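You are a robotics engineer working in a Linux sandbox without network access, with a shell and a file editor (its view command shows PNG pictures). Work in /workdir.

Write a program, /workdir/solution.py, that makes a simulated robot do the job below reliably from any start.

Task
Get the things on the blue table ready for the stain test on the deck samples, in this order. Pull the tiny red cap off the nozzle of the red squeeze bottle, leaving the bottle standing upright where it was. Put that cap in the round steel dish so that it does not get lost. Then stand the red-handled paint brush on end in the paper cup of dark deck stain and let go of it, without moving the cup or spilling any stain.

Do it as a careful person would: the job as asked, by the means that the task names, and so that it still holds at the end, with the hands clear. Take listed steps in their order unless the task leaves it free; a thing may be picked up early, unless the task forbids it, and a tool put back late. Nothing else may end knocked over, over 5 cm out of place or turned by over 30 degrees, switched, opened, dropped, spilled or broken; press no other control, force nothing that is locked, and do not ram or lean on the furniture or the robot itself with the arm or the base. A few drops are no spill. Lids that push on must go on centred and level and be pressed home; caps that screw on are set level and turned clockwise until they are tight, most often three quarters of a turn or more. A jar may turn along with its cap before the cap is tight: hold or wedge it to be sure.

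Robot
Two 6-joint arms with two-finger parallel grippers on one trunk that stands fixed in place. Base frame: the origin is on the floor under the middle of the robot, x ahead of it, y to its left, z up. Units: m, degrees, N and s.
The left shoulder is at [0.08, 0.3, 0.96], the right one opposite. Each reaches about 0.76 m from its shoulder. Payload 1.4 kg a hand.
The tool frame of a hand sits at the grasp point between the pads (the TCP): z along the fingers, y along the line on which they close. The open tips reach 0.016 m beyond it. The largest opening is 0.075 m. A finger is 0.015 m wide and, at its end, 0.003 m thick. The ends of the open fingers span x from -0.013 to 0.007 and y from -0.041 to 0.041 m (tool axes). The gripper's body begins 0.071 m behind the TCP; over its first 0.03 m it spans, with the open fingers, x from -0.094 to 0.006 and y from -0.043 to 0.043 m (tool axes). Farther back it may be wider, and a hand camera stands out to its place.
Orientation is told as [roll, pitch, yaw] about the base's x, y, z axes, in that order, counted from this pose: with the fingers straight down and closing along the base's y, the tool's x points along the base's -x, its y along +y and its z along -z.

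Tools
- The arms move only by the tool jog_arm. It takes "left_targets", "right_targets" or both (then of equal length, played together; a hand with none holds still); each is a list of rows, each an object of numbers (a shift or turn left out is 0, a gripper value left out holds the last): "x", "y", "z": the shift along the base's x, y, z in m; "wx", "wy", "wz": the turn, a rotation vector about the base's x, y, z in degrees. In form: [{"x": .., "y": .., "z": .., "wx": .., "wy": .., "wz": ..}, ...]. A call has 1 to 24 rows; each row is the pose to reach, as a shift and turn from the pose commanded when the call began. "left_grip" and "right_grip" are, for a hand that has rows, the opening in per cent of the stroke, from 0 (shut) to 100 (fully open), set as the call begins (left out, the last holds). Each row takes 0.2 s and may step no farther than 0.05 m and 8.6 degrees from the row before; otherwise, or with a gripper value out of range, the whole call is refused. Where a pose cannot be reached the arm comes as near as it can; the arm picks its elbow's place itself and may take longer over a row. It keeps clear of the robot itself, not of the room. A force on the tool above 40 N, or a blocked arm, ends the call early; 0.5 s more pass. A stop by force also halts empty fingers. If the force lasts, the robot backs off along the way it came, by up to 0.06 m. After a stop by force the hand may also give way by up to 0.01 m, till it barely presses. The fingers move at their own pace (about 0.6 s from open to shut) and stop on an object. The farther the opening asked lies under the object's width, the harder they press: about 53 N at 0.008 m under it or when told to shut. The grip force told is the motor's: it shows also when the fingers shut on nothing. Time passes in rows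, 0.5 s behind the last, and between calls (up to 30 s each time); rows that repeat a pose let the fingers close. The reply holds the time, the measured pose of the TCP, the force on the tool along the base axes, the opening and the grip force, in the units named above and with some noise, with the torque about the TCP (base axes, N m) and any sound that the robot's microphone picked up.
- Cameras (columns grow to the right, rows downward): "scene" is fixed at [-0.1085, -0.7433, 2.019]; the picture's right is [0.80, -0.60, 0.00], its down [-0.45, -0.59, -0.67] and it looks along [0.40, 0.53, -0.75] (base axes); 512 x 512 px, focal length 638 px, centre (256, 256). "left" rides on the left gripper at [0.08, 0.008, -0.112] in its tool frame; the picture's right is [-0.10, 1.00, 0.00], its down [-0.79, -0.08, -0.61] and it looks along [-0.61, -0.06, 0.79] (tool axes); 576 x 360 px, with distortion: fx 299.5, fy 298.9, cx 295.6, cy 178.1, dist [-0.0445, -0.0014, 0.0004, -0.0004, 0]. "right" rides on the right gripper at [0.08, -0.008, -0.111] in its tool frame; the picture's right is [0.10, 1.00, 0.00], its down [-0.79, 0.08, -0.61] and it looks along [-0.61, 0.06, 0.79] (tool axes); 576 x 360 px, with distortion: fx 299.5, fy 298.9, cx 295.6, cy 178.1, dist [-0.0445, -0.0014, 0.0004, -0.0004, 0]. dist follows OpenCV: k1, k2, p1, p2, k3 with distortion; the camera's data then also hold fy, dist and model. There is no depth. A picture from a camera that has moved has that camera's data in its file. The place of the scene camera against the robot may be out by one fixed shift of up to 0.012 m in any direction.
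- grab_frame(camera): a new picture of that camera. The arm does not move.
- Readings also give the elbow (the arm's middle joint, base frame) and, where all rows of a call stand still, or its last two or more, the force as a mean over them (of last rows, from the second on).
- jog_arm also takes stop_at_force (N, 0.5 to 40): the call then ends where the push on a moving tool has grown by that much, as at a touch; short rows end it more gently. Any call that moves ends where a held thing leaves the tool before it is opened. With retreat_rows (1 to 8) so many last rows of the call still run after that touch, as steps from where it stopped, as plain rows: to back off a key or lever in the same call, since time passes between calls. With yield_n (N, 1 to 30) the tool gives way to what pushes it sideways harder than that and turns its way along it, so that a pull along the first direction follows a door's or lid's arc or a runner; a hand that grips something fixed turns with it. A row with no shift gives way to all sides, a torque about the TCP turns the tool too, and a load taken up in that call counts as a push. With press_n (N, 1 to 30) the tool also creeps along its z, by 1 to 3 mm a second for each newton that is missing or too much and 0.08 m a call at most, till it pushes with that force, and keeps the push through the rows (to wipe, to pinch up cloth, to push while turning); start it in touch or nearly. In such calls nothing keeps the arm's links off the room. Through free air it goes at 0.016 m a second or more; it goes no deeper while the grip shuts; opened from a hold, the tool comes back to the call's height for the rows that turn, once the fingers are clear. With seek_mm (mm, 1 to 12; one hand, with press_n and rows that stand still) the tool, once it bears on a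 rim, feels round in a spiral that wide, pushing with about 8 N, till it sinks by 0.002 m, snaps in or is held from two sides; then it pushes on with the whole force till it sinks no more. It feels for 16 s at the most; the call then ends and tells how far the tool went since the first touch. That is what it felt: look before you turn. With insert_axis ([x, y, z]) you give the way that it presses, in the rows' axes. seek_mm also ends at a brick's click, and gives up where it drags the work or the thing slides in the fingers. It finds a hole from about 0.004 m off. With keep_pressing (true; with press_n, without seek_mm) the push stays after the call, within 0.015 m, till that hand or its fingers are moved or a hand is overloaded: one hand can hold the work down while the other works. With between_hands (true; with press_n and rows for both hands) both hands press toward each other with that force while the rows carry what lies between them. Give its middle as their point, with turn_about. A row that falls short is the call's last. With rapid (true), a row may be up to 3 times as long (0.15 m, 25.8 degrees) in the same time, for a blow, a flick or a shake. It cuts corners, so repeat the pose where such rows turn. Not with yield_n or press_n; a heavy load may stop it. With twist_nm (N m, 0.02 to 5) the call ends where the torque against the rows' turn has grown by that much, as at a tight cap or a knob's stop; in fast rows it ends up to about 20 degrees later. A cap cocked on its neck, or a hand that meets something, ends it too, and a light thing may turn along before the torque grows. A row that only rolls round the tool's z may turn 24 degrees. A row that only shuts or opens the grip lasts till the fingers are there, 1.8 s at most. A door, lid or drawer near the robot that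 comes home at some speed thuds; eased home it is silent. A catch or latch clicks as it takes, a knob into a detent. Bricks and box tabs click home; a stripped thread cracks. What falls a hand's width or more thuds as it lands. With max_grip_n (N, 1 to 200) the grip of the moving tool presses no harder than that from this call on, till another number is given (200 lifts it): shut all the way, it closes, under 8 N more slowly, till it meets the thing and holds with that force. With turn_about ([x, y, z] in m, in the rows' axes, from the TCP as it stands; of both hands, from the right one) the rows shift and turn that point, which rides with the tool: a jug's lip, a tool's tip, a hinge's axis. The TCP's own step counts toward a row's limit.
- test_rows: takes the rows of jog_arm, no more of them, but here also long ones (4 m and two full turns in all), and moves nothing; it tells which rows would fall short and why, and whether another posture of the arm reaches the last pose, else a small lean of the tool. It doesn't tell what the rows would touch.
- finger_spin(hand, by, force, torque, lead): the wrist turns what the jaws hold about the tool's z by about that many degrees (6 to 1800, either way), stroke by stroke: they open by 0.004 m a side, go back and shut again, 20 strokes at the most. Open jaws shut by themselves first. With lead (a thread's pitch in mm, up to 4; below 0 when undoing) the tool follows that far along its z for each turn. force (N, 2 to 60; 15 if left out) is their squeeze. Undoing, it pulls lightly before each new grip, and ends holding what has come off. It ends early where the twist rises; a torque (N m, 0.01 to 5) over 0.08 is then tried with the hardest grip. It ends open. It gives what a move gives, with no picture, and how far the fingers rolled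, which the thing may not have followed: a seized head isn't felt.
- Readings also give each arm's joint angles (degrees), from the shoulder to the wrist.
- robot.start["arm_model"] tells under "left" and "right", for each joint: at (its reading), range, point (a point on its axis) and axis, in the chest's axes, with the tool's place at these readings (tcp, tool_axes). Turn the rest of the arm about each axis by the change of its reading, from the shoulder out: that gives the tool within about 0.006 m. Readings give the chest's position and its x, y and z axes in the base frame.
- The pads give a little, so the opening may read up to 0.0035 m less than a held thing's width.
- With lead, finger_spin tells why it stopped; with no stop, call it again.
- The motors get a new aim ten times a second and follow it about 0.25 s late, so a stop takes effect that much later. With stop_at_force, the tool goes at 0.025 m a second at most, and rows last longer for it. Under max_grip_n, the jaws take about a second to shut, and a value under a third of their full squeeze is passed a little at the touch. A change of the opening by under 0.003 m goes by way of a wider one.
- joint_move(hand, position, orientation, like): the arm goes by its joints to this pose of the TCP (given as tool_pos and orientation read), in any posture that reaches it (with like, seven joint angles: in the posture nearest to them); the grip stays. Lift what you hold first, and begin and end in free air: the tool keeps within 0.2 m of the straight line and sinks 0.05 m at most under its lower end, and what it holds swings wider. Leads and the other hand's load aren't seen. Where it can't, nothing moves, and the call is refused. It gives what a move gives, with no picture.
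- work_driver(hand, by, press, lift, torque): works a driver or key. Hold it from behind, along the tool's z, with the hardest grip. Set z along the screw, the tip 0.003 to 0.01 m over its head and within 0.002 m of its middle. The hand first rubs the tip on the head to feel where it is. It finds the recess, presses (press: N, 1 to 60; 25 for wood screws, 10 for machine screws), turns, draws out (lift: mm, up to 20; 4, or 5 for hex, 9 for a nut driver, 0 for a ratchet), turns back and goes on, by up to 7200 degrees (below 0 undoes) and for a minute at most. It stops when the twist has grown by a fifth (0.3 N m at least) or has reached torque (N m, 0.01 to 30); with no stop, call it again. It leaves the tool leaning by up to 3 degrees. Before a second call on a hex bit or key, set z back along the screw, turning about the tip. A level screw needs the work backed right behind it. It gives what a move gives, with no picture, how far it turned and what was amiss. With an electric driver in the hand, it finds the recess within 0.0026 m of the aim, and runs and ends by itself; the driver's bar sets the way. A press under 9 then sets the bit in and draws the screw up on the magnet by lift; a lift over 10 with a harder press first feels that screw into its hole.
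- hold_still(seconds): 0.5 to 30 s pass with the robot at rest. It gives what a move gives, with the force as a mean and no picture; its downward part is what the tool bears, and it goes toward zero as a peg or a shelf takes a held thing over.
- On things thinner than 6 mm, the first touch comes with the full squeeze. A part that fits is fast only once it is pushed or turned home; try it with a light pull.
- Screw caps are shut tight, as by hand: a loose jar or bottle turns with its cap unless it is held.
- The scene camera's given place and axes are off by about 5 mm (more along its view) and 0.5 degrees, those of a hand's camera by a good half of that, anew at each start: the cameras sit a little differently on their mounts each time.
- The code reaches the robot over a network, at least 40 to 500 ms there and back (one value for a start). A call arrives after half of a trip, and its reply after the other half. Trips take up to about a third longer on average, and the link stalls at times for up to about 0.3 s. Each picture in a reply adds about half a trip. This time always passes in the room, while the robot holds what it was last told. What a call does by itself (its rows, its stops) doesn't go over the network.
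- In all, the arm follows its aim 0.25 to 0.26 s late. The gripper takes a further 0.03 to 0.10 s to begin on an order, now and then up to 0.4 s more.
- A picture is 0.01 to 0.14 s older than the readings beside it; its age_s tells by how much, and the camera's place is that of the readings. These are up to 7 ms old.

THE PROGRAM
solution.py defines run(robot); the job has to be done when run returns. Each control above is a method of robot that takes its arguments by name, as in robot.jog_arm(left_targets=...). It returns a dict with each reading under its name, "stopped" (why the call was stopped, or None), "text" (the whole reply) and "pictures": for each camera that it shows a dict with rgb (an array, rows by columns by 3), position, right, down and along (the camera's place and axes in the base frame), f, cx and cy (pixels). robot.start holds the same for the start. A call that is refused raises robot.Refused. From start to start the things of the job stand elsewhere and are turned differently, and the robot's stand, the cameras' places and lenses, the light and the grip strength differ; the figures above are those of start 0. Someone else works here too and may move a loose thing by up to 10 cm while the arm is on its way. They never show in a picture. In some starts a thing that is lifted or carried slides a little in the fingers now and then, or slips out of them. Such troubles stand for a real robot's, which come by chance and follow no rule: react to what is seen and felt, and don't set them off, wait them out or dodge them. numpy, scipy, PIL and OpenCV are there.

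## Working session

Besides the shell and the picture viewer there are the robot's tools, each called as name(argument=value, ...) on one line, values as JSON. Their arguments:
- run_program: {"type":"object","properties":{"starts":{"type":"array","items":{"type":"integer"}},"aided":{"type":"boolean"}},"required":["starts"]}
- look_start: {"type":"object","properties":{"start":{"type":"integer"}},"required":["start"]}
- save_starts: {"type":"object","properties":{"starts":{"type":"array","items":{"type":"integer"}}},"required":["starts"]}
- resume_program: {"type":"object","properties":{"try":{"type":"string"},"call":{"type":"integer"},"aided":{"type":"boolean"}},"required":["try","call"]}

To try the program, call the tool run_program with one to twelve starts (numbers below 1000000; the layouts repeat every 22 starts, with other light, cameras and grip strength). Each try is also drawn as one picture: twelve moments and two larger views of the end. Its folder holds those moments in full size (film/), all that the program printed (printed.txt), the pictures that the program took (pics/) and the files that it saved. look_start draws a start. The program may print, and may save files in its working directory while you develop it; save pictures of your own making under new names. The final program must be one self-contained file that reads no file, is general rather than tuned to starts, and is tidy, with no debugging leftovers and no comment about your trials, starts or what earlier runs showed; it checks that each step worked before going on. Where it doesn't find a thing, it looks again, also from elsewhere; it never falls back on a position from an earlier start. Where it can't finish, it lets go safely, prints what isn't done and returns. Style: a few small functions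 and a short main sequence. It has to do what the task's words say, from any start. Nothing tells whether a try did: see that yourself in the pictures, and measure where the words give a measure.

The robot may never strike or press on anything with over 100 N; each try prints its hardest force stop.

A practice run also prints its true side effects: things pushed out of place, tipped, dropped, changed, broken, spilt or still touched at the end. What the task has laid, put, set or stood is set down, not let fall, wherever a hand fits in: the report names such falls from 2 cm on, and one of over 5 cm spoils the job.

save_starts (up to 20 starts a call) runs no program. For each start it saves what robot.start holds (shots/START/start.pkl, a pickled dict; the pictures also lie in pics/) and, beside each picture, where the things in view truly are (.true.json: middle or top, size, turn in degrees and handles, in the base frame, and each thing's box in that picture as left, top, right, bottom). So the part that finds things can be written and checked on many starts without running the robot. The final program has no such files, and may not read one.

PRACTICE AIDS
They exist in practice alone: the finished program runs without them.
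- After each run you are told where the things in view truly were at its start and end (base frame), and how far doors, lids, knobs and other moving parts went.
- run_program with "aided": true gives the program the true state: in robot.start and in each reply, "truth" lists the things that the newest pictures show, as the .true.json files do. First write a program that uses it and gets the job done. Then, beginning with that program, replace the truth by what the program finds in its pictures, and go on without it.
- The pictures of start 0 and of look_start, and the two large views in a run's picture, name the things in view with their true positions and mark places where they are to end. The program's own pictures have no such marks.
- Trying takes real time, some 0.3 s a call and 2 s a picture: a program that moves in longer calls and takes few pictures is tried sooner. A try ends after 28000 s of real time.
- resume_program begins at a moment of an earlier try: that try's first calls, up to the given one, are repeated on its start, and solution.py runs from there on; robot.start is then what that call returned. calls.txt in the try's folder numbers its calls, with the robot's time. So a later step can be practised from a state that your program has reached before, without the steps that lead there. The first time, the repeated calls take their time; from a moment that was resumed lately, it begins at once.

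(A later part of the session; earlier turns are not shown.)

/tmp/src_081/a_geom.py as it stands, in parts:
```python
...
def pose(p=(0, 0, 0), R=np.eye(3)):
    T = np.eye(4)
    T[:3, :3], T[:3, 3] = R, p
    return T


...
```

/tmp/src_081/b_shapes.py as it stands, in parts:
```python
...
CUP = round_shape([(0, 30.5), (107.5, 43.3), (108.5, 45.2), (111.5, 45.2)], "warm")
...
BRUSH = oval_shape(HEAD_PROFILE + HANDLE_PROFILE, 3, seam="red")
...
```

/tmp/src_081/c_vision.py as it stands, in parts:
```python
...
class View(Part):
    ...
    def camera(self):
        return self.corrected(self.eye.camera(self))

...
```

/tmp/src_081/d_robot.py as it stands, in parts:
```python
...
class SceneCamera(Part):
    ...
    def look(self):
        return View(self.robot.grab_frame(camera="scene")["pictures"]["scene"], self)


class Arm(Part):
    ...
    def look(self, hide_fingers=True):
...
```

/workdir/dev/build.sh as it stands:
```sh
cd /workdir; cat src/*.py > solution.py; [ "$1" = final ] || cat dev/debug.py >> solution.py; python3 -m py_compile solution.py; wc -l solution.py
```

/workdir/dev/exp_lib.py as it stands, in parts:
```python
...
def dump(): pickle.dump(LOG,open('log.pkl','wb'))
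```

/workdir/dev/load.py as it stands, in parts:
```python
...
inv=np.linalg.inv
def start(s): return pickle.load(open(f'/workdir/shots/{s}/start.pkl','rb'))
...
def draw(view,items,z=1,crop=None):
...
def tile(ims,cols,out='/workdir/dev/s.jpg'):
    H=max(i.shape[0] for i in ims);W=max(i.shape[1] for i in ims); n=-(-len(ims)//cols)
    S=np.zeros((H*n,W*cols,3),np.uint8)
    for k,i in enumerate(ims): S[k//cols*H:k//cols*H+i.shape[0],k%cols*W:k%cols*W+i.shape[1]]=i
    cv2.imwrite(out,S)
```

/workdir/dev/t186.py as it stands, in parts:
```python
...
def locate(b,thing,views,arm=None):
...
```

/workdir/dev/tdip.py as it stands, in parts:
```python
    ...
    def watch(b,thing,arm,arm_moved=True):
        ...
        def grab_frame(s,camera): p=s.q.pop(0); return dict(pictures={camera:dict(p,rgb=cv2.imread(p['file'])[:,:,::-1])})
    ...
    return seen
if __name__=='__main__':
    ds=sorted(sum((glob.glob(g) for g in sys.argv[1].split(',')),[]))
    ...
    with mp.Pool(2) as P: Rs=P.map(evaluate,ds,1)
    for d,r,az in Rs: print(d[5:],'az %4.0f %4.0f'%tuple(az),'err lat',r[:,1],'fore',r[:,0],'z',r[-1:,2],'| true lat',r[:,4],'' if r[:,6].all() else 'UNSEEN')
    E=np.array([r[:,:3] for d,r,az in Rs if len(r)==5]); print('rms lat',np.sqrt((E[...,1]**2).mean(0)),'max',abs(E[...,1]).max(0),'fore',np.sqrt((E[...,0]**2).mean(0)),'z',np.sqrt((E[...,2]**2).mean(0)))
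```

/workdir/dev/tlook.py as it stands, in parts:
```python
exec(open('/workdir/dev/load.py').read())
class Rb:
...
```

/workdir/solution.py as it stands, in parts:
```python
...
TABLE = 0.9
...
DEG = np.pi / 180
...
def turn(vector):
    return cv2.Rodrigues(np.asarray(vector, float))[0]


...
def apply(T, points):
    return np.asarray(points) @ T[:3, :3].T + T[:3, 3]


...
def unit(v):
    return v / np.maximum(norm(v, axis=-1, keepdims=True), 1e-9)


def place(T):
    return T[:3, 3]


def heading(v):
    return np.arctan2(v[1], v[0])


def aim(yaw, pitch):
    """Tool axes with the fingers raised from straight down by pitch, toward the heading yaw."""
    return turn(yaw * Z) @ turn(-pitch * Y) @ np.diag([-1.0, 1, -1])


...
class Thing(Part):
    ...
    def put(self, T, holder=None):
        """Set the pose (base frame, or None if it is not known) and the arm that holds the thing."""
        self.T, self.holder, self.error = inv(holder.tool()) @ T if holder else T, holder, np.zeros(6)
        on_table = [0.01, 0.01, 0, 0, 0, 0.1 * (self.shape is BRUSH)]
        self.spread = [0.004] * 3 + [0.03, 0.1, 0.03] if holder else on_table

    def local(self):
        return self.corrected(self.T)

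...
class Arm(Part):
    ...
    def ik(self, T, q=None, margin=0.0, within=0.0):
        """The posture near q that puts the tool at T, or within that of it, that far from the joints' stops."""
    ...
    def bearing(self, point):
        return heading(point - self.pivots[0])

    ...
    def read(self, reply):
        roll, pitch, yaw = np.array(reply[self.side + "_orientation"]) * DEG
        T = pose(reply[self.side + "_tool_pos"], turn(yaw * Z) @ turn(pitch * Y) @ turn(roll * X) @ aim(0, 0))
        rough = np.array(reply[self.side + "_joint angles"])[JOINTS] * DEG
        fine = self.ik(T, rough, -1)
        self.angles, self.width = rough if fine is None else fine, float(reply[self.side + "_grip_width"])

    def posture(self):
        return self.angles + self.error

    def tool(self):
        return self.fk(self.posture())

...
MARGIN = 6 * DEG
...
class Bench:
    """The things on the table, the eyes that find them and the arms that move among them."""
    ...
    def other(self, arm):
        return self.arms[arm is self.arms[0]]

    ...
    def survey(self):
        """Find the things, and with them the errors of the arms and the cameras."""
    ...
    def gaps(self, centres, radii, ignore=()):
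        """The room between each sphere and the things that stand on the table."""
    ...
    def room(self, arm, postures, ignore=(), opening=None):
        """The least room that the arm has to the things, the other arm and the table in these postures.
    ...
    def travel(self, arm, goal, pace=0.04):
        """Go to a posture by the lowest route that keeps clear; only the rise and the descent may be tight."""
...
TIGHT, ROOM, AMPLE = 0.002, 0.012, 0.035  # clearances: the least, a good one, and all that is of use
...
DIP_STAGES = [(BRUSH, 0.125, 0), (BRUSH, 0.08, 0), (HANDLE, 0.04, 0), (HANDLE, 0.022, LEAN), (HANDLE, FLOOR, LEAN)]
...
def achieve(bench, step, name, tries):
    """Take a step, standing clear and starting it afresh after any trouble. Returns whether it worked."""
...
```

```bash
cd /workdir && cat > /tmp/v/show.py <<'E'
_m=measure; ims=[]
def measure(bench,arm,watcher,stage,shape):
    brush,cup=bench.brush,bench.cup
    views, brush.shape = bench.watch(cup, watcher, arm_moved=stage == 0) + [arm.look()], shape
    seen, brush.shape = bench.locate(brush, views, arm), BRUSH
    for v in views[:2]: ims.append(draw(v,[(shape,inv(v.camera())@brush.pose()),(CUP,inv(v.camera())@cup.pose())],3 if v.eye is bench.scene else 2,(330,520)))
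    if stage==4: tile(ims[0::2]+ims[1::2],5)
    return seen
E
python3 dev/tdip.py 'runs/083_start184' /tmp/v/show.py; grep -E "survey \[|dip_brush" runs/083_start184/trace.txt | cut -c1-250 | tail -24
```

```text
083_start184 az  -56  122 err lat [0.  1.6 2.6 2.2 1.6] fore [-3.6 -3.4 -4.3 -4.3 -3.5] z [11.2] | true lat [-8.4  0.9 -1.8 -0.6 -1.4] 
rms lat [0.  1.6 2.6 2.2 1.6] max [0.  1.6 2.6 2.2 1.6] fore [3.6 3.4 4.3 4.3 3.5] z [10.  11.2 11.8 10.7 11.2]
19 survey ['bottle', 'dish', 'cup', 'brush'] [[1.0, 0.9, 1.0, 0.9], [0.83, 0.9, 0.54, 0.93], [0.73, 1.0, 0.45, 0.88], [0.91, 0.87, 0.98, 0.93], [1.0, 0.98, 0.73, 0.98], [0.64, 0.7, 0.96, 0.97], [0.33, 0.92, 0.0, 0.98]] d [[-1.7, -15.7, 0.0], [1.5, -1
61 stand_brush/dip_brush/refresh/locate ['bottle'] [[1.0]] d [[0.0, 0.0, 0.0]]
61 stand_brush/dip_brush/refresh/locate ['dish'] [[0.9]] d [[0.0, 0.0, 0.0]]
61 stand_brush/dip_brush/refresh/locate ['cup'] [[1.0]] d [[0.0, 0.0, 0.0]]
64 stand_brush/dip_brush left grip 0.075 0.075 0.1
68 stand_brush/dip_brush/watch/locate ['cup'] [[0.71], [0.95]] d [[0.1, -0.2, 0.0]] [-0.4 -1.1  1.   0.6 -0.4 -0.2]
69 stand_brush/dip_brush/locate ['brush'] [[0.54], [0.82], [0.86]] d [[2.0, 2.1, 4.4]] [-0.3  0.4 -0.6 -0.8 -0.8 -0.1] (array([ 0.9,  0.5, -2.8]), array([1. , 0.9, 0.2]))
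72 stand_brush/dip_brush right calls 3 miss [ 0.4 -0.7  0.2] [-0.3 -0.  -0.1] F [1.1, 0.8, -1.5] t 126.9 w 0.0242
74 stand_brush/dip_brush/watch/locate ['cup'] [[0.7], [0.94]] d [[0.2, -0.1, 0.0]]
75 stand_brush/dip_brush/locate ['brush'] [[0.69], [0.81], [0.83]] d [[1.0, -0.4, -0.1]] [-0.3  0.6 -0.6 -1.  -0.7 -0.1] (array([ 1. ,  0.1, -3.2]), array([1.2, 1.1, 0.1]))
79 stand_brush/dip_brush right calls 4 miss [-0.8  0.6  0.8] [ 0.2 -0.2  0.2] F [-2.5, -0.2, 2.1] t 132.8 w 0.0242
81 stand_brush/dip_brush/watch/locate ['cup'] [[0.7], [0.93]] d [[-0.2, -0.0, 0.0]]
82 stand_brush/dip_brush/locate ['brush'] [[0.66], [0.91], [0.94]] d [[0.2, -0.7, 0.8]] [-0.4  0.2 -0.2 -0.9 -0.7 -0.3] (array([-0.9,  0.3, -0.6]), array([-0.1,  0.8, -0. ]))
84 stand_brush/dip_brush right calls 2 miss [ 0.3 -0.3  0.5] [ 0.1 -0.1 -0.1] F [-1.0, -0.6, 0.5] t 136.7 w 0.0242
86 stand_brush/dip_brush/watch/locate ['cup'] [[0.7], [0.95]] d [[0.1, -0.1, 0.0]]
87 stand_brush/dip_brush/locate ['brush'] [[0.66], [0.83], [0.94]] d [[-0.8, -0.5, -0.7]] [-0.4  0.1 -0.  -0.9 -0.6 -0.4] (array([-0.9,  0.3, -0.6]), array([-0.1,  0.8, -0. ]))
88 stand_brush/dip_brush right calls 1 miss [-1.2  0.2 -2. ] [ 0.1 -0.5  0. ] F [-8.0, 0.1, -3.0] t 140.1 w 0.0242
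90 stand_brush/dip_brush/watch/locate ['cup'] [[0.71], [0.87]] d [[0.1, -0.0, 0.0]]
91 stand_brush/dip_brush/locate ['brush'] [[0.63], [0.8], [0.93]] d [[-1.5, -0.4, 1.0]] [-0.5 -0.5  0.5 -0.6 -0.7 -0.1] (array([-2.2, -0.1,  1.2]), array([-0.1,  0.6, -0.3]))
95 stand_brush/dip_brush right calls 4 miss [ 2.3 -0.4  7.6] [-0.2 -1.4  0.3] F [-1.1, 0.3, 4.5] t 145.1 w 0.0242
96 stand_brush/dip_brush/let_go relax lead [ -7.8   4.7 -33.5] [0.6 6.1 0.2] moved [ 1.1 -1.5  1.7]
97 stand_brush/dip_brush/let_go right grip 0.075 0.0743 0.1
98 stand_brush/dip_brush right calls 1 miss [ 4.8 -0.4  3.1] [-0.1 -0.8 -0.1] F [4.5, 0.1, 1.3] t 150.8 w 0.0743
101 stand_brush/dip_brush/watch/locate ['cup'] [[0.75], [0.94]] d [[-0.0, 0.3, 0.0]] [-0.4 -1.7  1.1  1.2 -0.3 -0.2]
```

View /workdir/dev/s.jpg

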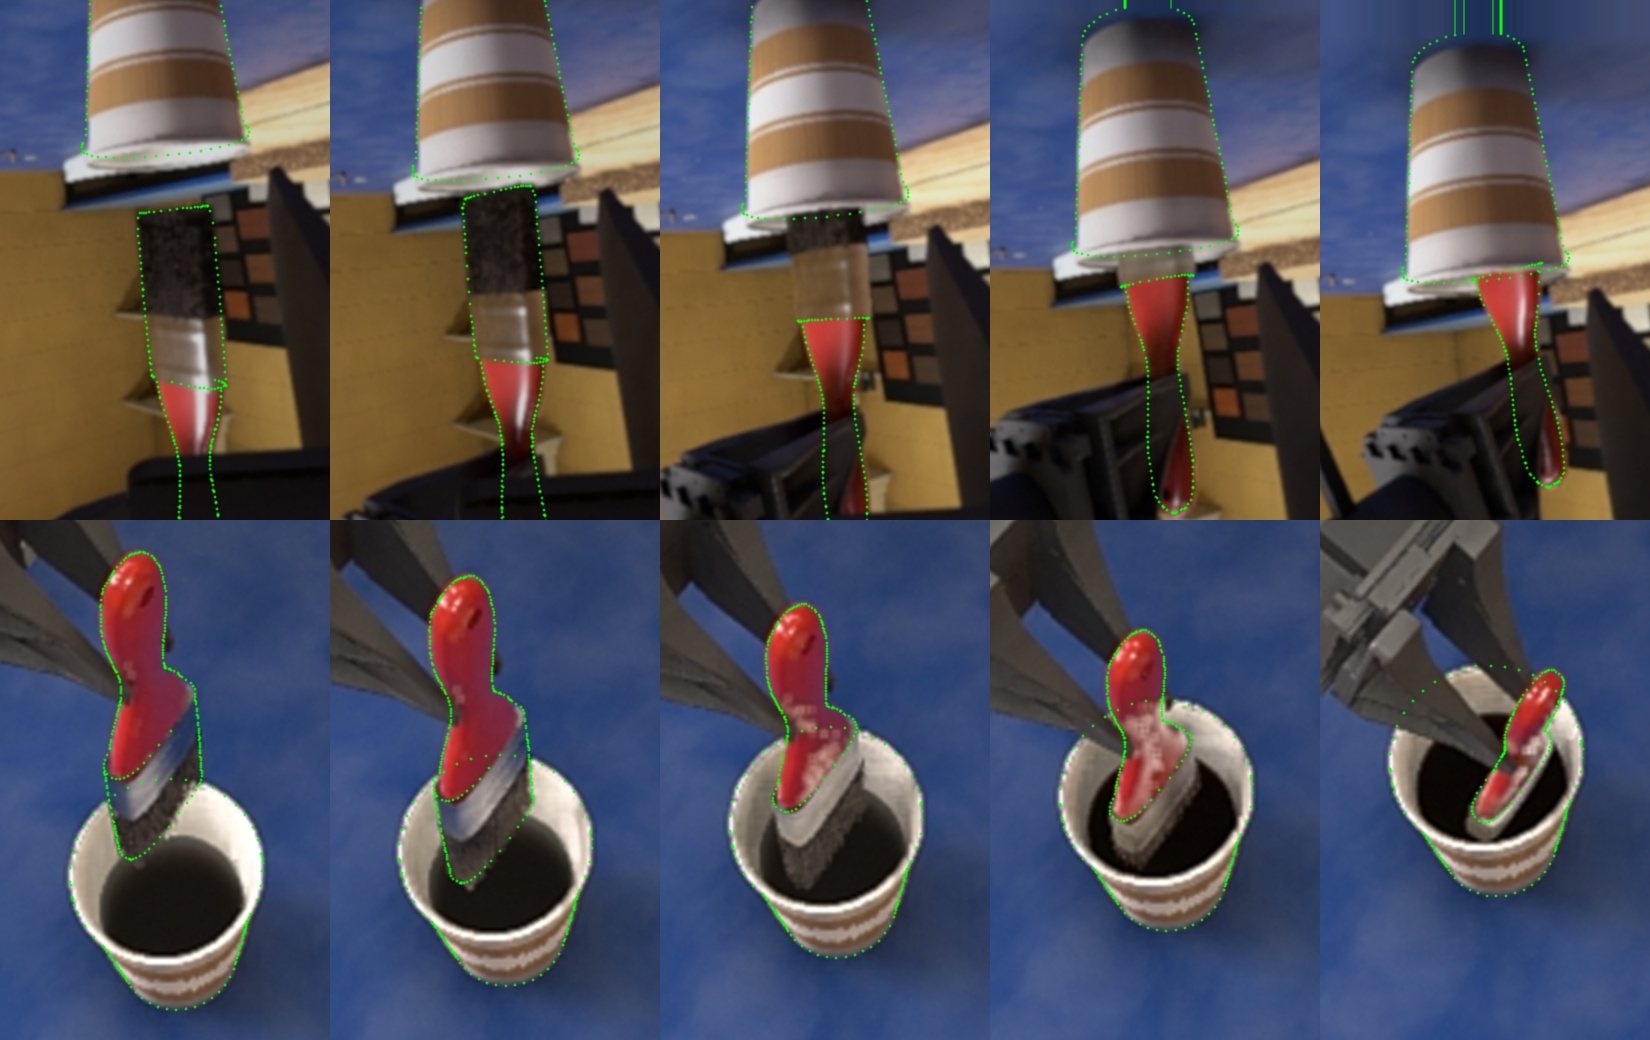

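```bash
cd /workdir && cat > dev/hook_views.py <<'E'

_D = dict(stages=[])
_watch = Bench.watch
def _grab(robot, camera):
    r = robot.grab_frame(camera=camera); p = dict(r["pictures"][camera]); p["png"] = cv2.imencode(".png", np.asarray(p.pop("rgb")))[1]
    t = r.get("truth") or []
    for x in t["things"] if isinstance(t, dict) else t: _D.setdefault("true", {})[x["name"]] = x
    return p
def _lookouts(b, w):
    point, out = apply(b.cup.pose(), .11 * Z), {}
    for off, pitch, distance in itertools.product((-20, 0, 20), (30, 42, 55), (0.54, 0.46, 0.39, 0.33)):
        R = aim(w.bearing(point) + off * DEG, pitch * DEG); eye = point - distance * R @ turn(-27 * DEG * Y) @ Z
        q = w.ik(pose(eye - R @ place(w.lens), R), margin=MARGIN)
        if q is not None and min(b.room(w, [q]) - .02, b.gaps(np.linspace(eye, point, 20), 0.02, [b.cup, b.dish]).min()) > ROOM: out[off, pitch] = distance, q
    return out
def watch(b, thing, w, arm_moved=True):
    if thing is b.cup and b.brush.holder:
        if arm_moved:
            _D.update(stages=[], looks=_lookouts(b, w), bench=dict(scene=b.scene.error.copy(), arms=[(a.error.copy(), a.mount.error.copy(), a.width, a.angles.copy()) for a in b.arms], cup=b.cup.pose(), brush=b.brush.local(), side=b.brush.holder.side))
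        home, pics = w.posture(), {}
        for key, (d, q) in _D["looks"].items():
            try: b.travel(w, q); pics[key] = _grab(b.robot, w.side)
            except Trouble: pass
        b.travel(w, home); rest = [_grab(b.robot, "scene"), _grab(b.robot, b.brush.holder.side)]
        br = _D["true"]["paint brush"]; c, h = np.array(br["centre"]), np.array(br["handles"][0])
        _D["stages"].append(dict(pics=pics, rest=rest, tip=c - .111 * unit(h - c), cup=np.r_[_D["true"]["stain cup"]["top"][:2], TABLE]))
        arm_moved = True
    return _watch(b, thing, w, arm_moved)
Bench.watch = watch
def _run(robot):
    bench = Bench(robot)
    bench.survey()
    print(achieve(bench, stand_brush, "stand", 4))
    _D["start"] = {k: robot.start[k] for k in robot.start}
    pickle.dump(_D, open("views.pkl", "wb"))
E
sh dev/build.sh; cat dev/hook_views.py >> solution.py
```

```text
1316 solution.py
```

run_program(starts=[186,184,161,154,169,171,146,188,189,187,170,165], aided=true)

```text
start 186: the program ran to its end; ended at 273 s after 234 calls; force stops 0; side effects: none; picture: runs/084_start186/film.png
truly, at the start (base frame, m): red squeeze bottle middle [0.704, 0.296, 1.006], turned -103.0 degrees; nozzle cap middle [0.704, 0.296, 1.119], turned -103.0 degrees; steel parts dish middle [0.525, 0.231, 0.921], turned 172.0 degrees; paint brush middle [0.377, -0.138, 0.908], turned 105.0 degrees; stain cup top [0.578, -0.197, 0.905], turned -7.0 degrees; cup of deck stain middle [0.578, -0.197, 0.956], turned -7.0 degrees
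truly, at the end (base frame, m): red squeeze bottle middle [0.704, 0.296, 1.006], turned -103.0 degrees; nozzle cap middle [0.704, 0.296, 1.119], turned -103.0 degrees; steel parts dish middle [0.525, 0.231, 0.921], turned 172.0 degrees; paint brush middle [0.611, -0.2, 1.009], turned -171.0 degrees; stain cup top [0.581, -0.204, 0.905], turned -7.0 degrees; cup of deck stain middle [0.581, -0.204, 0.956], turned -7.0 degrees; spray paint can middle [0.808, 0.162, 0.991], turned -165.0 degrees; plastic deck sample middle [0.877, -0.112, 0.988], turned -89.0 degrees; red can cap middle [0.808, 0.162, 1.082], turned -165.0 degrees
at call 36: Could not yet stand: the brush slipped out of the fingers.
at call 69: Could not yet stand: the brush slipped out of the fingers.
at call 102: Could not yet stand: the brush slipped out of the fingers.
True

start 184: the program ran to its end; ended at 174 s after 123 calls; force stops 0; side effects: none; picture: runs/084_start184/film.png
truly, at the start (base frame, m): red squeeze bottle middle [0.679, 0.071, 1.006], turned -134.0 degrees; nozzle cap middle [0.679, 0.071, 1.119], turned -134.0 degrees; steel parts dish middle [0.433, 0.167, 0.921], turned -10.0 degrees; paint brush middle [0.494, -0.077, 0.908], turned -151.0 degrees; cup of deck stain middle [0.56, -0.338, 0.956], turned 126.0 degrees
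truly, at the end (base frame, m): red squeeze bottle middle [0.679, 0.071, 1.006], turned -134.0 degrees; nozzle cap middle [0.679, 0.071, 1.119], turned -134.0 degrees; steel parts dish middle [0.433, 0.167, 0.921], turned -10.0 degrees; paint brush middle [0.589, -0.339, 1.01], turned 178.0 degrees; stain cup top [0.56, -0.338, 0.905], turned 127.0 degrees; cup of deck stain middle [0.56, -0.338, 0.956], turned 127.0 degrees
at call 28: Could not yet stand: the brush has been moved.
True

start 161: the program ran to its end; ended at 165 s after 133 calls; force stops 0; side effects: none; picture: runs/084_start161/film.png
truly, at the start (base frame, m): red squeeze bottle middle [0.698, 0.028, 1.006], turned 141.0 degrees; nozzle cap middle [0.698, 0.028, 1.119], turned 141.0 degrees; steel parts dish middle [0.392, 0.229, 0.921], turned 80.0 degrees; paint brush middle [0.468, -0.124, 0.908], turned -33.0 degrees; cup of deck stain middle [0.565, -0.3, 0.956], turned 87.0 degrees
truly, at the end (base frame, m): red squeeze bottle middle [0.698, 0.028, 1.006], turned 141.0 degrees; nozzle cap middle [0.698, 0.028, 1.119], turned 141.0 degrees; steel parts dish middle [0.392, 0.229, 0.921], turned 80.0 degrees; paint brush middle [0.596, -0.301, 1.009], turned 179.0 degrees; stain cup top [0.566, -0.301, 0.905], turned 88.0 degrees; cup of deck stain middle [0.566, -0.301, 0.956], turned 88.0 degrees; plastic deck sample middle [0.877, -0.112, 0.988], turned -89.0 degrees
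truly, parts that move: stain remover spray trigger turns from 0 (shut) to 20 (open) degrees: -0 at the start, -0 to -0 on the way, -0 at the end
True

start 154: the program ran to its end; ended at 235 s after 186 calls; force stops 0; side effects: none; picture: runs/084_start154/film.png
truly, at the start (base frame, m): red squeeze bottle middle [0.727, 0.015, 1.006], turned -180.0 degrees; nozzle cap middle [0.727, 0.015, 1.119], turned -180.0 degrees; steel parts dish middle [0.454, 0.183, 0.921], turned 121.0 degrees; paint brush middle [0.442, -0.085, 0.908], turned -28.0 degrees; stain cup top [0.634, -0.24, 0.905], turned 45.0 degrees
truly, at the end (base frame, m): red squeeze bottle middle [0.727, 0.015, 1.006], turned -180.0 degrees; nozzle cap middle [0.727, 0.015, 1.119], turned -180.0 degrees; steel parts dish middle [0.454, 0.183, 0.921], turned 121.0 degrees; paint brush middle [0.664, -0.237, 1.009], turned -174.0 degrees; stain cup top [0.634, -0.24, 0.905], turned 45.0 degrees; cup of deck stain middle [0.634, -0.24, 0.956], turned 45.0 degrees; red can cap middle [0.808, 0.112, 1.082], turned -165.0 degrees; spray paint can middle [0.808, 0.112, 0.991], turned -165.0 degrees; plastic deck sample middle [0.877, -0.162, 0.988], turned -89.0 degrees; treated pine sample middle [0.877, -0.308, 0.988], turned -90.0 degrees
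truly, parts that move: drill direction switch slides from 0 (shut) to 6 (open) mm: 0 at the start, 0 to 0 on the way, 0 at the end; stain remover spray trigger turns from 0 (shut) to 20 (open) degrees: -0 at the start, -0 to -0 on the way, -0 at the end
at call 37: Could not yet stand: the brush slipped out of the fingers.
at call 66: Could not yet stand: the brush has been moved.
True

start 169: the program ran to its end; ended at 208 s after 146 calls; force stops 0; side effects: none; picture: runs/084_start169/film.png
truly, at the start (base frame, m): red squeeze bottle middle [0.673, 0.089, 1.006], turned 10.0 degrees; nozzle cap middle [0.673, 0.089, 1.119], turned 10.0 degrees; steel parts dish middle [0.388, 0.155, 0.921], turned -145.0 degrees; paint brush middle [0.393, -0.118, 0.908], turned 70.0 degrees
truly, at the end (base frame, m): red squeeze bottle middle [0.673, 0.089, 1.006], turned 10.0 degrees; nozzle cap middle [0.673, 0.089, 1.119], turned 10.0 degrees; steel parts dish middle [0.388, 0.155, 0.921], turned -145.0 degrees; paint brush middle [0.66, -0.222, 1.009], turned -174.0 degrees; stain cup top [0.63, -0.225, 0.905], turned 18.0 degrees; cup of deck stain middle [0.63, -0.225, 0.956], turned 18.0 degrees; spray paint can middle [0.808, 0.062, 0.991], turned -165.0 degrees; red can cap middle [0.808, 0.062, 1.082], turned -165.0 degrees; plastic deck sample middle [0.877, -0.212, 0.988], turned -89.0 degrees
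truly, parts that move: drill direction switch slides from 0 (shut) to 6 (open) mm: 0 at the start, 0 to 0 on the way, 0 at the end; drill trigger slides from 0 (shut) to 8 (open) mm: -0 at the start, -0 to -0 on the way, -0 at the end; drill clutch ring turns from 0 (shut) to 330 (open) degrees: 210 at the start, 210 to 210 on the way, 210 at the end; drill chuck turns from 0 (shut) to 360 (open) degrees: 0 at the start, 0 to 0 on the way, 0 at the end
at call 132: True

start 171: the program ran to its end; ended at 163 s after 126 calls; force stops 0; side effects: none; picture: runs/084_start171/film.png
truly, at the start (base frame, m): red squeeze bottle middle [0.659, 0.153, 1.006], turned 84.0 degrees; nozzle cap middle [0.659, 0.153, 1.119], turned 84.0 degrees; steel parts dish middle [0.484, 0.243, 0.921], turned 171.0 degrees; paint brush middle [0.363, -0.18, 0.908], turned 73.0 degrees; cup of deck stain middle [0.598, -0.227, 0.956], turned -161.0 degrees
truly, at the end (base frame, m): red squeeze bottle middle [0.659, 0.153, 1.006], turned 84.0 degrees; nozzle cap middle [0.659, 0.153, 1.119], turned 84.0 degrees; steel parts dish middle [0.484, 0.243, 0.921], turned 171.0 degrees; paint brush middle [0.628, -0.223, 1.009], turned -173.0 degrees; stain cup top [0.598, -0.227, 0.905], turned -161.0 degrees; cup of deck stain middle [0.598, -0.227, 0.956], turned -161.0 degrees; plastic deck sample middle [0.877, -0.112, 0.988], turned -89.0 degrees; spray paint can middle [0.808, 0.162, 0.991], turned -165.0 degrees; red can cap middle [0.808, 0.162, 1.082], turned -165.0 degrees; treated pine sample middle [0.877, -0.258, 0.988], turned -90.0 degrees
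truly, parts that move: stain remover spray trigger turns from 0 (shut) to 20 (open) degrees: -0 at the start, -0 to -0 on the way, -0 at the end
at call 111: True

start 146: the program ran to its end; ended at 195 s after 145 calls; force stops 0; side effects: none; picture: runs/084_start146/film.png
truly, at the start (base frame, m): red squeeze bottle middle [0.652, -0.12, 1.006], turned 26.0 degrees; nozzle cap middle [0.652, -0.12, 1.119], turned 26.0 degrees; steel parts dish middle [0.417, 0.129, 0.921], turned -141.0 degrees; paint brush middle [0.512, -0.285, 0.908], turned 24.0 degrees; cup of deck stain middle [0.582, -0.429, 0.956], turned -145.0 degrees
truly, at the end (base frame, m): red squeeze bottle middle [0.652, -0.12, 1.006], turned 26.0 degrees; nozzle cap middle [0.652, -0.12, 1.119], turned 26.0 degrees; steel parts dish middle [0.417, 0.129, 0.921], turned -141.0 degrees; paint brush middle [0.61, -0.435, 1.01], turned 167.0 degrees; stain cup top [0.582, -0.429, 0.905], turned -145.0 degrees; cup of deck stain middle [0.582, -0.429, 0.956], turned -145.0 degrees
truly, parts that move: stain remover spray trigger turns from 0 (shut) to 20 (open) degrees: -0 at the start, -0 to -0 on the way, -0 at the end
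True

start 188: the program ran to its end; ended at 153 s after 118 calls; force stops 0; side effects: none; picture: runs/084_start188/film.png
truly, at the start (base frame, m): red squeeze bottle middle [0.654, 0.133, 1.006], turned -92.0 degrees; steel parts dish middle [0.455, 0.199, 0.921], turned -87.0 degrees; paint brush middle [0.43, -0.055, 0.908], turned 110.0 degrees; cup of deck stain middle [0.686, -0.322, 0.956], turned -122.0 degrees
truly, at the end (base frame, m): red squeeze bottle middle [0.654, 0.133, 1.006], turned -92.0 degrees; steel parts dish middle [0.455, 0.199, 0.921], turned -87.0 degrees; paint brush middle [0.716, -0.324, 1.009], turned 176.0 degrees; stain cup top [0.686, -0.322, 0.905], turned -122.0 degrees; cup of deck stain middle [0.686, -0.322, 0.956], turned -122.0 degrees
truly, parts that move: stain remover spray trigger turns from 0 (shut) to 20 (open) degrees: -0 at the start, -0 to -0 on the way, -0 at the end
True

start 189: the program ran to its end; ended at 189 s after 134 calls; force stops 0; side effects: none; picture: runs/084_start189/film.png
truly, at the start (base frame, m): red squeeze bottle middle [0.649, 0.181, 1.006], turned 60.0 degrees; nozzle cap middle [0.649, 0.181, 1.119], turned 60.0 degrees; steel parts dish middle [0.469, 0.203, 0.921], turned 161.0 degrees; paint brush middle [0.351, -0.191, 0.908], turned -85.0 degrees; stain cup top [0.505, -0.269, 0.905], turned 36.0 degrees; cup of deck stain middle [0.505, -0.269, 0.956], turned 36.0 degrees
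truly, at the end (base frame, m): red squeeze bottle middle [0.649, 0.181, 1.006], turned 60.0 degrees; nozzle cap middle [0.649, 0.181, 1.119], turned 60.0 degrees; steel parts dish middle [0.469, 0.203, 0.921], turned 161.0 degrees; paint brush middle [0.534, -0.264, 1.01], turned -170.0 degrees; stain cup top [0.505, -0.269, 0.905], turned 36.0 degrees; cup of deck stain middle [0.505, -0.269, 0.956], turned 36.0 degrees
at call 28: Could not yet stand: the brush has been moved.
True

start 187: the program ran to its end; ended at 171 s after 146 calls; force stops 0; side effects: none; picture: runs/084_start187/film.png
truly, at the start (base frame, m): red squeeze bottle middle [0.801, 0.212, 1.006], turned -88.0 degrees; steel parts dish middle [0.42, 0.071, 0.921], turned -146.0 degrees; paint brush middle [0.508, -0.166, 0.908], turned -144.0 degrees; cup of deck stain middle [0.697, -0.241, 0.956], turned -149.0 degrees
truly, at the end (base frame, m): red squeeze bottle middle [0.801, 0.212, 1.006], turned -88.0 degrees; steel parts dish middle [0.42, 0.071, 0.921], turned -146.0 degrees; paint brush middle [0.726, -0.239, 1.01], turned -177.0 degrees; stain cup top [0.697, -0.241, 0.905], turned -149.0 degrees; cup of deck stain middle [0.697, -0.241, 0.956], turned -149.0 degrees; red can cap middle [0.858, 0.112, 1.082], turned -165.0 degrees; spray paint can middle [0.858, 0.112, 0.991], turned -165.0 degrees; plastic deck sample middle [0.927, -0.162, 0.988], turned -89.0 degrees
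truly, parts that move: stain remover spray trigger turns from 0 (shut) to 20 (open) degrees: -0 at the start, -0 to -0 on the way, -0 at the end
True

start 170: the program ran to its end; ended at 163 s after 134 calls; force stops 0; side effects: none; picture: runs/084_start170/film.png
truly, at the start (base frame, m): red squeeze bottle middle [0.571, -0.044, 1.006], turned 48.0 degrees; nozzle cap middle [0.571, -0.044, 1.119], turned 48.0 degrees; steel parts dish middle [0.372, 0.109, 0.921], turned -35.0 degrees; paint brush middle [0.362, -0.164, 0.908], turned -86.0 degrees; cup of deck stain middle [0.492, -0.307, 0.956], turned -48.0 degrees
truly, at the end (base frame, m): red squeeze bottle middle [0.571, -0.044, 1.006], turned 48.0 degrees; nozzle cap middle [0.571, -0.044, 1.119], turned 48.0 degrees; steel parts dish middle [0.372, 0.109, 0.921], turned -35.0 degrees; paint brush middle [0.521, -0.306, 1.01], turned -178.0 degrees; stain cup top [0.492, -0.307, 0.905], turned -49.0 degrees; cup of deck stain middle [0.492, -0.307, 0.956], turned -49.0 degrees
True

start 165: the program ran to its end; ended at 225 s after 161 calls; force stops 0; side effects: none; picture: runs/084_start165/film.png
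truly, at the start (base frame, m): red squeeze bottle middle [0.801, 0.212, 1.006], turned -88.0 degrees; nozzle cap middle [0.801, 0.212, 1.119], turned -88.0 degrees; steel parts dish middle [0.42, 0.071, 0.921], turned -146.0 degrees; paint brush middle [0.508, -0.166, 0.908], turned -144.0 degrees; stain cup top [0.697, -0.241, 0.905], turned -149.0 degrees; cup of deck stain middle [0.697, -0.241, 0.956], turned -149.0 degrees
truly, at the end (base frame, m): red squeeze bottle middle [0.801, 0.212, 1.006], turned -88.0 degrees; nozzle cap middle [0.801, 0.212, 1.119], turned -88.0 degrees; steel parts dish middle [0.42, 0.071, 0.921], turned -146.0 degrees; paint brush middle [0.726, -0.236, 1.01], turned -169.0 degrees; stain cup top [0.697, -0.241, 0.905], turned -149.0 degrees; cup of deck stain middle [0.697, -0.241, 0.956], turned -149.0 degrees; red can cap middle [0.858, 0.112, 1.082], turned -165.0 degrees
truly, parts that move: drill direction switch slides from 0 (shut) to 6 (open) mm: 0 at the start, 0 to 0 on the way, 0 at the end; stain remover spray trigger turns from 0 (shut) to 20 (open) degrees: -0 at the start, -0 to -0 on the way, -0 at the end
at call 55: Could not yet stand: the brush has been moved.
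True
```

```bash
cd /workdir && cp /tmp/solution_081.py solution.py; cat > dev/tviews.py <<'E'
import multiprocessing as mp
exec(open('/workdir/dev/load.py').read())
np.set_printoptions(precision=1)
def measure(bench,arm,watcher,stage,shape):
    brush,cup=bench.brush,bench.cup
    views, brush.shape = bench.watch(cup, watcher) + [arm.look()], shape
    seen, brush.shape = bench.locate(brush, views, arm), BRUSH
    return seen
def evaluate(job):
    d,key=job; D=pickle.load(open(d+'/views.pkl','rb')); S=D['bench']
    class Rb:
        start=D['start']; q=[]
        def grab_frame(s,camera): p=s.q.pop(0); return dict(pictures={camera:dict(p,rgb=cv2.imdecode(p['png'],1))})
    R=Rb(); b=Bench(R); b.scene.error=S['scene']
    for a,(e,m,w,q) in zip(b.arms,S['arms']): a.error,a.mount.error,a.width,a.angles,a.spread=e,m,w,q,[0.4*DEG]*6
    arm=b.arms[S['side']=='right']; w=b.other(arm); b.cup.put(S['cup']); b.brush.put(arm.tool()@S['brush'],arm); arm.load=b.brush; rows=[]
    for i,(st,(shape,_,_)) in enumerate(zip(D['stages'],DIP_STAGES)):
        if key not in st['pics']: rows.append([np.nan]*4); continue
        R.q=[st['pics'][key]]+st['rest']; w.angles=D['looks'][key][1]-w.error
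        try: ok=measure(b,arm,w,i,shape)
        except Trouble: ok=0
        T=b.brush.pose(); ax=np.array([np.cross(unit(T[:3,1]*[1,1,0]),Z),unit(T[:3,1]*[1,1,0]),Z])
        rows.append(np.r_[ax@(place(T)-place(b.cup.pose())-(st['tip']-st['cup'])),ok/1000]*1000)
    az=[heading(np.array(p['along']))/DEG for p in (D['stages'][0]['pics'][key],D['stages'][0]['rest'][0])]
    return d,key,D['looks'][key][0],np.array(rows),az
if __name__=='__main__':
    for f in sys.argv[2:]: exec(open(f).read())
    jobs=[(d,k) for d in sorted(glob.glob(sys.argv[1])) for k in pickle.load(open(d+'/views.pkl','rb'))['stages'][0]['pics']]
    with mp.Pool(2) as P: Rs=P.map(evaluate,jobs,1)
    if len(sys.argv)==2:
        for d,k,dist,r,az in Rs: print(d[-3:],k,dist,'az %4.0f %4.0f'%tuple(az),'lat',r[:,1],'fore',r[:,0],'z',r[-1:,2],'' if r[:,3].all() else 'UNSEEN %s'%r[:,3])
    for k in sorted({r[1] for r in Rs}):
        E=np.array([r[3] for r in Rs if r[1]==k]); print(k,len(E),'rms lat',np.sqrt(np.nanmean(E[...,1]**2,0)),'max',np.nanmax(abs(E[...,1]),0),'fore %.1f'%np.sqrt(np.nanmean(E[...,0]**2)),'z %.1f sd %.1f'%(np.nanmean(E[...,2]),np.nanstd(E[...,2])),'unseen',(E[...,3]==0).sum())
    E=np.array([r[3] for r in Rs]); print('all',np.sqrt(np.nanmean(E[...,1]**2,0)))
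E
time python3 dev/tviews.py 'runs/084_*'
```

```text
146 (-20, 55) 0.54 az  -80  136 lat [ 0.6  2.   0.7 -0.1  0. ] fore [-0.9 -0.4 -0.  -0.  -1.3] z [5.5] 
146 (0, 55) 0.46 az  -61  136 lat [ 0.8  1.8  0.4 -0.6 -0.6] fore [-1.7  0.5  1.5  1.6  0.8] z [4.] 
146 (20, 55) 0.54 az  -41  136 lat [0.6 2.2 1.  0.2 0.4] fore [-2.6 -2.  -2.5 -4.1 -2.6] z [8.3] 
154 (-20, 55) 0.39 az  -65  127 lat [2.5 2.8 0.  3.  1.2] fore [-2.9 -3.4 -2.7 -0.4 -0.1] z [2.7] 
154 (0, 42) 0.54 az  -46  127 lat [ 1.5  2.2 -1.3  1.5  0.2] fore [-2.4 -3.2 -2.7 -0.7 -0.8] z [3.1] 
154 (0, 55) 0.33 az  -45  127 lat [0.6 1.7 1.9 4.  0.6] fore [-2.3 -3.4 -4.9 -3.  -2.1] z [5.6] 
154 (20, 55) 0.39 az  -25  127 lat [ 1.   1.8 -1.9  1.1  0.8] fore [-1.8 -2.8 -2.1 -0.4 -0.4] z [3.4] 
161 (-20, 55) 0.33 az  -73  125 lat [ 1.1 -1.1 -1.  -1.8 -3.6] fore [-2.8 -0.5 -0.7 -0.3  3.9] z [5.] 
161 (0, 42) 0.54 az  -54  125 lat [ 0.8 -2.4 -1.7 -2.1 -3.8] fore [-2.4  0.5 -0.3  0.5  5.6] z [5.6] 
161 (0, 55) 0.33 az  -53  125 lat [-0.4 -4.1 -2.6 -2.6 -4.5] fore [-1.9  2.   0.7  1.6  6.5] z [4.] 
161 (20, 55) 0.39 az  -34  125 lat [-0.5 -2.6 -2.4 -2.2 -2.3] fore [-0.9  2.1  0.2  1.9  6.4] z [5.8] 
165 (-20, 55) 0.39 az  -62 -161 lat [0.7 2.1 0.2 0.4 2.5] fore [-1.2 12.5  2.3  4.   1. ] z [3.7] UNSEEN [0. 0. 1. 1. 1.]
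165 (0, 55) 0.39 az  -43 -161 lat [ 0.7  2.1  0.  -0.7  3. ] fore [-1.2 12.5  1.8  1.7  0.9] z [5.5] UNSEEN [0. 0. 1. 1. 1.]
165 (20, 55) 0.46 az  -22 -161 lat [ 1.3 -0.1  0.8  0.   3.3] fore [ 0.  -1.2  2.   2.6  1.5] z [4.] 
169 (-20, 55) 0.33 az  -67  123 lat [ 1.8 -1.7  0.2 -0.7  1.5] fore [-3.  -1.4 -2.   0.6 -0.5] z [3.8] 
169 (0, 42) 0.46 az  -47  123 lat [-0.9 -2.7 -2.  -1.4  0.3] fore [-1.4 -0.7 -1.1  0.4 -0.2] z [3.2] 
169 (0, 55) 0.33 az  -47  123 lat [-2.9 -6.6 -6.6 -7.3 -0.7] fore [-0.8  1.3  2.4  6.   0.3] z [3.] 
169 (20, 55) 0.33 az  -27  123 lat [-1.  -2.8 -2.1 -1.8  nan] fore [-0.7 -0.2 -1.3  0.5  nan] z [nan] 
170 (-20, 55) 0.33 az  -78  176 lat [ 0.3  0.6 -0.9 -0.1 -1. ] fore [-1.5 -2.8 -1.8 -1.7 -0.1] z [3.6] 
170 (0, 42) 0.46 az  -59  176 lat [ 0.4  0.5 -1.   0.1 -0.6] fore [-1.2 -2.7 -0.4 -0.5  0.5] z [3.8] 
170 (0, 55) 0.33 az  -58  176 lat [ 0.7  0.8 -0.8 -0.  -1. ] fore [-0.4 -2.   0.6  0.2  1.3] z [2.7] 
170 (20, 55) 0.33 az  -38  176 lat [ 0.4  0.5 -0.8  0.1 -0.9] fore [-1.3 -2.1  0.3  0.3  1.2] z [3.5] 
171 (-20, 55) 0.33 az  -67  136 lat [ 0.3  0.9  2.3 -0.2 -0.8] fore [ 0.6 -0.9 -4.   1.1  1.3] z [3.6] 
171 (0, 42) 0.46 az  -48  136 lat [ 1.1 -0.6 -1.3 -1.6 -2.8] fore [-0.2  0.5 -1.2  1.7  2.1] z [4.5] 
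171 (0, 55) 0.33 az  -47  136 lat [-0.4 -1.4 -1.5 -2.  -3.4] fore [ 1.3  1.5 -0.4  2.5  3.2] z [4.] 
171 (20, 55) 0.33 az  -28  136 lat [-0.6 -1.7 -2.5 -2.2  nan] fore [2.3 2.  0.2 3.  nan] z [nan] 
184 (-20, 55) 0.39 az  -76  122 lat [-0.7  0.8  0.3  1.  -2.8] fore [-1.6 -1.9 -3.5 -4.3  0.2] z [2.4] 
184 (0, 55) 0.33 az  -57  122 lat [-2.1 -0.2 -0.8  1.9 -2.1] fore [-1.1 -1.7 -2.8 -4.4 -0.5] z [2.6] 
184 (20, 55) 0.46 az  -36  122 lat [-2.  -0.2 -1.5  0.  -2. ] fore [-0.4 -1.3 -2.5 -4.4  0.4] z [2.] 
186 (-20, 55) 0.33 az  -65  121 lat [-7.8 -5.2 -7.2 -6.1 -6.8] fore [ 1.4  1.2 -0.6  1.4  2.1] z [2.9] 
186 (0, 42) 0.39 az  -47  121 lat [-8.7 -4.  -7.3 -6.7 -4.8] fore [3.5 1.8 1.5 2.7 2. ] z [3.6] 
186 (0, 55) 0.33 az  -46  121 lat [-11.7  -6.   -8.6  -8.1  -4.9] fore [5.2 2.3 1.9 4.4 2.9] z [2.6] 
186 (20, 55) 0.33 az  -27  121 lat [-6.7 -2.6 -4.4 -2.8 -1.8] fore [ 4.6  1.1 -2.6 -0.6  1. ] z [5.6] 
187 (-20, 55) 0.39 az  -62   91 lat [ 0.2 -0.8 -0.8 -0.8  2.7] fore [-5.3  7.2  2.3  0.8  3. ] z [4.9] UNSEEN [0. 0. 1. 1. 1.]
187 (0, 55) 0.39 az  -43   91 lat [-1.3  0.6 -3.1 -0.7  2.8] fore [-0.1  0.8  0.4  0.7  1.8] z [9.] 
187 (20, 55) 0.46 az  -22   91 lat [-1.8  0.8 -1.8 -0.3  2.2] fore [-0.4  0.7  2.3  1.2  3. ] z [3.8] 
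188 (-20, 55) 0.46 az  -66   42 lat [ 1.5 -1.8 -1.  -1.6 -1.7] fore [0.7 0.6 3.  2.4 0.4] z [2.9] 
188 (0, 55) 0.46 az  -47   42 lat [ 1.2 -2.  -0.4 -0.7 -1. ] fore [-0.5 -0.6  2.4  2.6  0.6] z [3.1] 
188 (20, 55) 0.54 az  -27   42 lat [ 1.3 -2.  -0.  -1.6 -3. ] fore [ -0.2  -0.7   1.5 -14.9 -36.4] z [0.7] UNSEEN [1. 1. 1. 0. 0.]
189 (-20, 55) 0.33 az  -75 -117 lat [-3.2 -1.7 -4.2 -2.  -0.8] fore [ 0.5 -0.6 -1.7 -0.9 -0.4] z [3.4] 
189 (0, 42) 0.39 az  -56 -117 lat [-2.7 -1.9 -3.7 -0.6 -0.3] fore [ 0.6 -0.4 -0.8 -0.1 -0.2] z [3.4] 
189 (0, 55) 0.33 az  -55 -117 lat [-2.2 -1.6 -2.4 -0.2 -0.5] fore [ 1.2 -0.3 -0.5  0.1  0. ] z [2.7] 
189 (20, 55) 0.33 az  -36 -117 lat [-1.8 -0.4 -2.3  0.4  0.4] fore [ 1.1  0.2 -2.6 -1.8 -0. ] z [4.2] 
(-20, 55) 12 rms lat [2.7 2.2 2.6 2.2 2.7] max [7.8 5.2 7.2 6.1 6.8] fore 2.7 z 4.5 sd 3.6 unseen 4
(0, 42) 7 rms lat [3.6 2.3 3.3 2.8 2.6] max [8.7 4.  7.3 6.7 4.8] fore 1.8 z 4.0 sd 0.7 unseen 0
(0, 55) 12 rms lat [3.7 3.1 3.5 3.5 2.6] max [11.7  6.6  8.6  8.1  4.9] fore 2.8 z 3.7 sd 4.1 unseen 2
(20, 55) 12 rms lat [2.3 1.8 2.1 1.4 2. ] max [6.7 2.8 4.4 2.8 3.3] fore 5.5 z 4.5 sd 3.2 unseen 2
all [3.  2.4 2.9 2.6 2.5]
real	0m44.995s
user	1m26.823s
sys	0m1.289s
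```

```bash
cd /workdir; md5sum solution.py /tmp/solution_081.py; diff -r src /tmp/src_081 && echo same; ls runs | tail -30; wc -l src/*.py
```

```text
381322549e50ebc0e1d2b0fb8159d69b  solution.py
381322549e50ebc0e1d2b0fb8159d69b  /tmp/solution_081.py
same
081_start190
081_start191
081_start192
081_start193
081_start194
082_start186
083_start146
083_start147
083_start148
083_start154
083_start158
083_start161
083_start169
083_start171
083_start181
083_start183
083_start184
083_start186
084_start146
084_start154
084_start161
084_start165
084_start169
084_start170
084_start171
084_start184
084_start186
084_start187
084_start188
084_start189
   70 src/a_geom.py
   65 src/b_shapes.py
  242 src/c_vision.py
  236 src/d_robot.py
  180 src/e_bench.py
  162 src/f_plans.py
  298 src/g_steps.py
 1253 total
```

```bash
cd /workdir; python3 dev/check.py 'runs/081_*' "$(cat dev/dishes.json)"; cat dev/check.py
```

```text
# check.py 'runs/0NN_*' : per run, the last hand-camera picture that looks straight at the dish, and the last film frame
import sys,glob,json,cv2,numpy as np,re
sys.path.insert(0,'/workdir')
tiles=[];ends=[]
dishes=json.loads(sys.argv[2])
for d in sorted(glob.glob(sys.argv[1])):
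    s=int(d.split('start')[1]); c=np.r_[dishes[str(s%22)],0.917]; best=None
    for j in sorted(glob.glob(d+'/pics/*_left.json')+glob.glob(d+'/pics/*_right.json')):
        p=json.load(open(j)); v=c-np.array(p['position']); z=v@np.array(p['along'])
        if z<=0: continue
        u=np.array([v@np.array(p['right']),v@np.array(p['down'])])/z*p['f']+[p['cx'],p['cy']]
        if np.linalg.norm(v)<0.27 and abs(u[0]-295)<70 and 10<u[1]<140: best=j,u
    im=cv2.imread(best[0][:-4]+'png')[:200,150:440].copy(); cv2.putText(im,f'{s} {best[0].split("/")[-1][:-5]}',(3,192),0,.5,(0,255,255),1); tiles.append(im)
    e=cv2.imread(sorted(glob.glob(d+'/film/*.png'))[-1]); e=cv2.resize(e,(400,400*e.shape[0]//e.shape[1]),interpolation=cv2.INTER_AREA); cv2.putText(e,str(s),(3,16),0,.6,(0,255,255),2); ends.append(e)
def sheet(t,n):
    t=t+[t[0]*0]*(-len(t)%n); return np.vstack([np.hstack(t[i:i+n]) for i in range(0,len(t),n)])
cv2.imwrite('dev/s.png',sheet(tiles,4)); cv2.imwrite('dev/s.jpg',sheet(ends,4))
```

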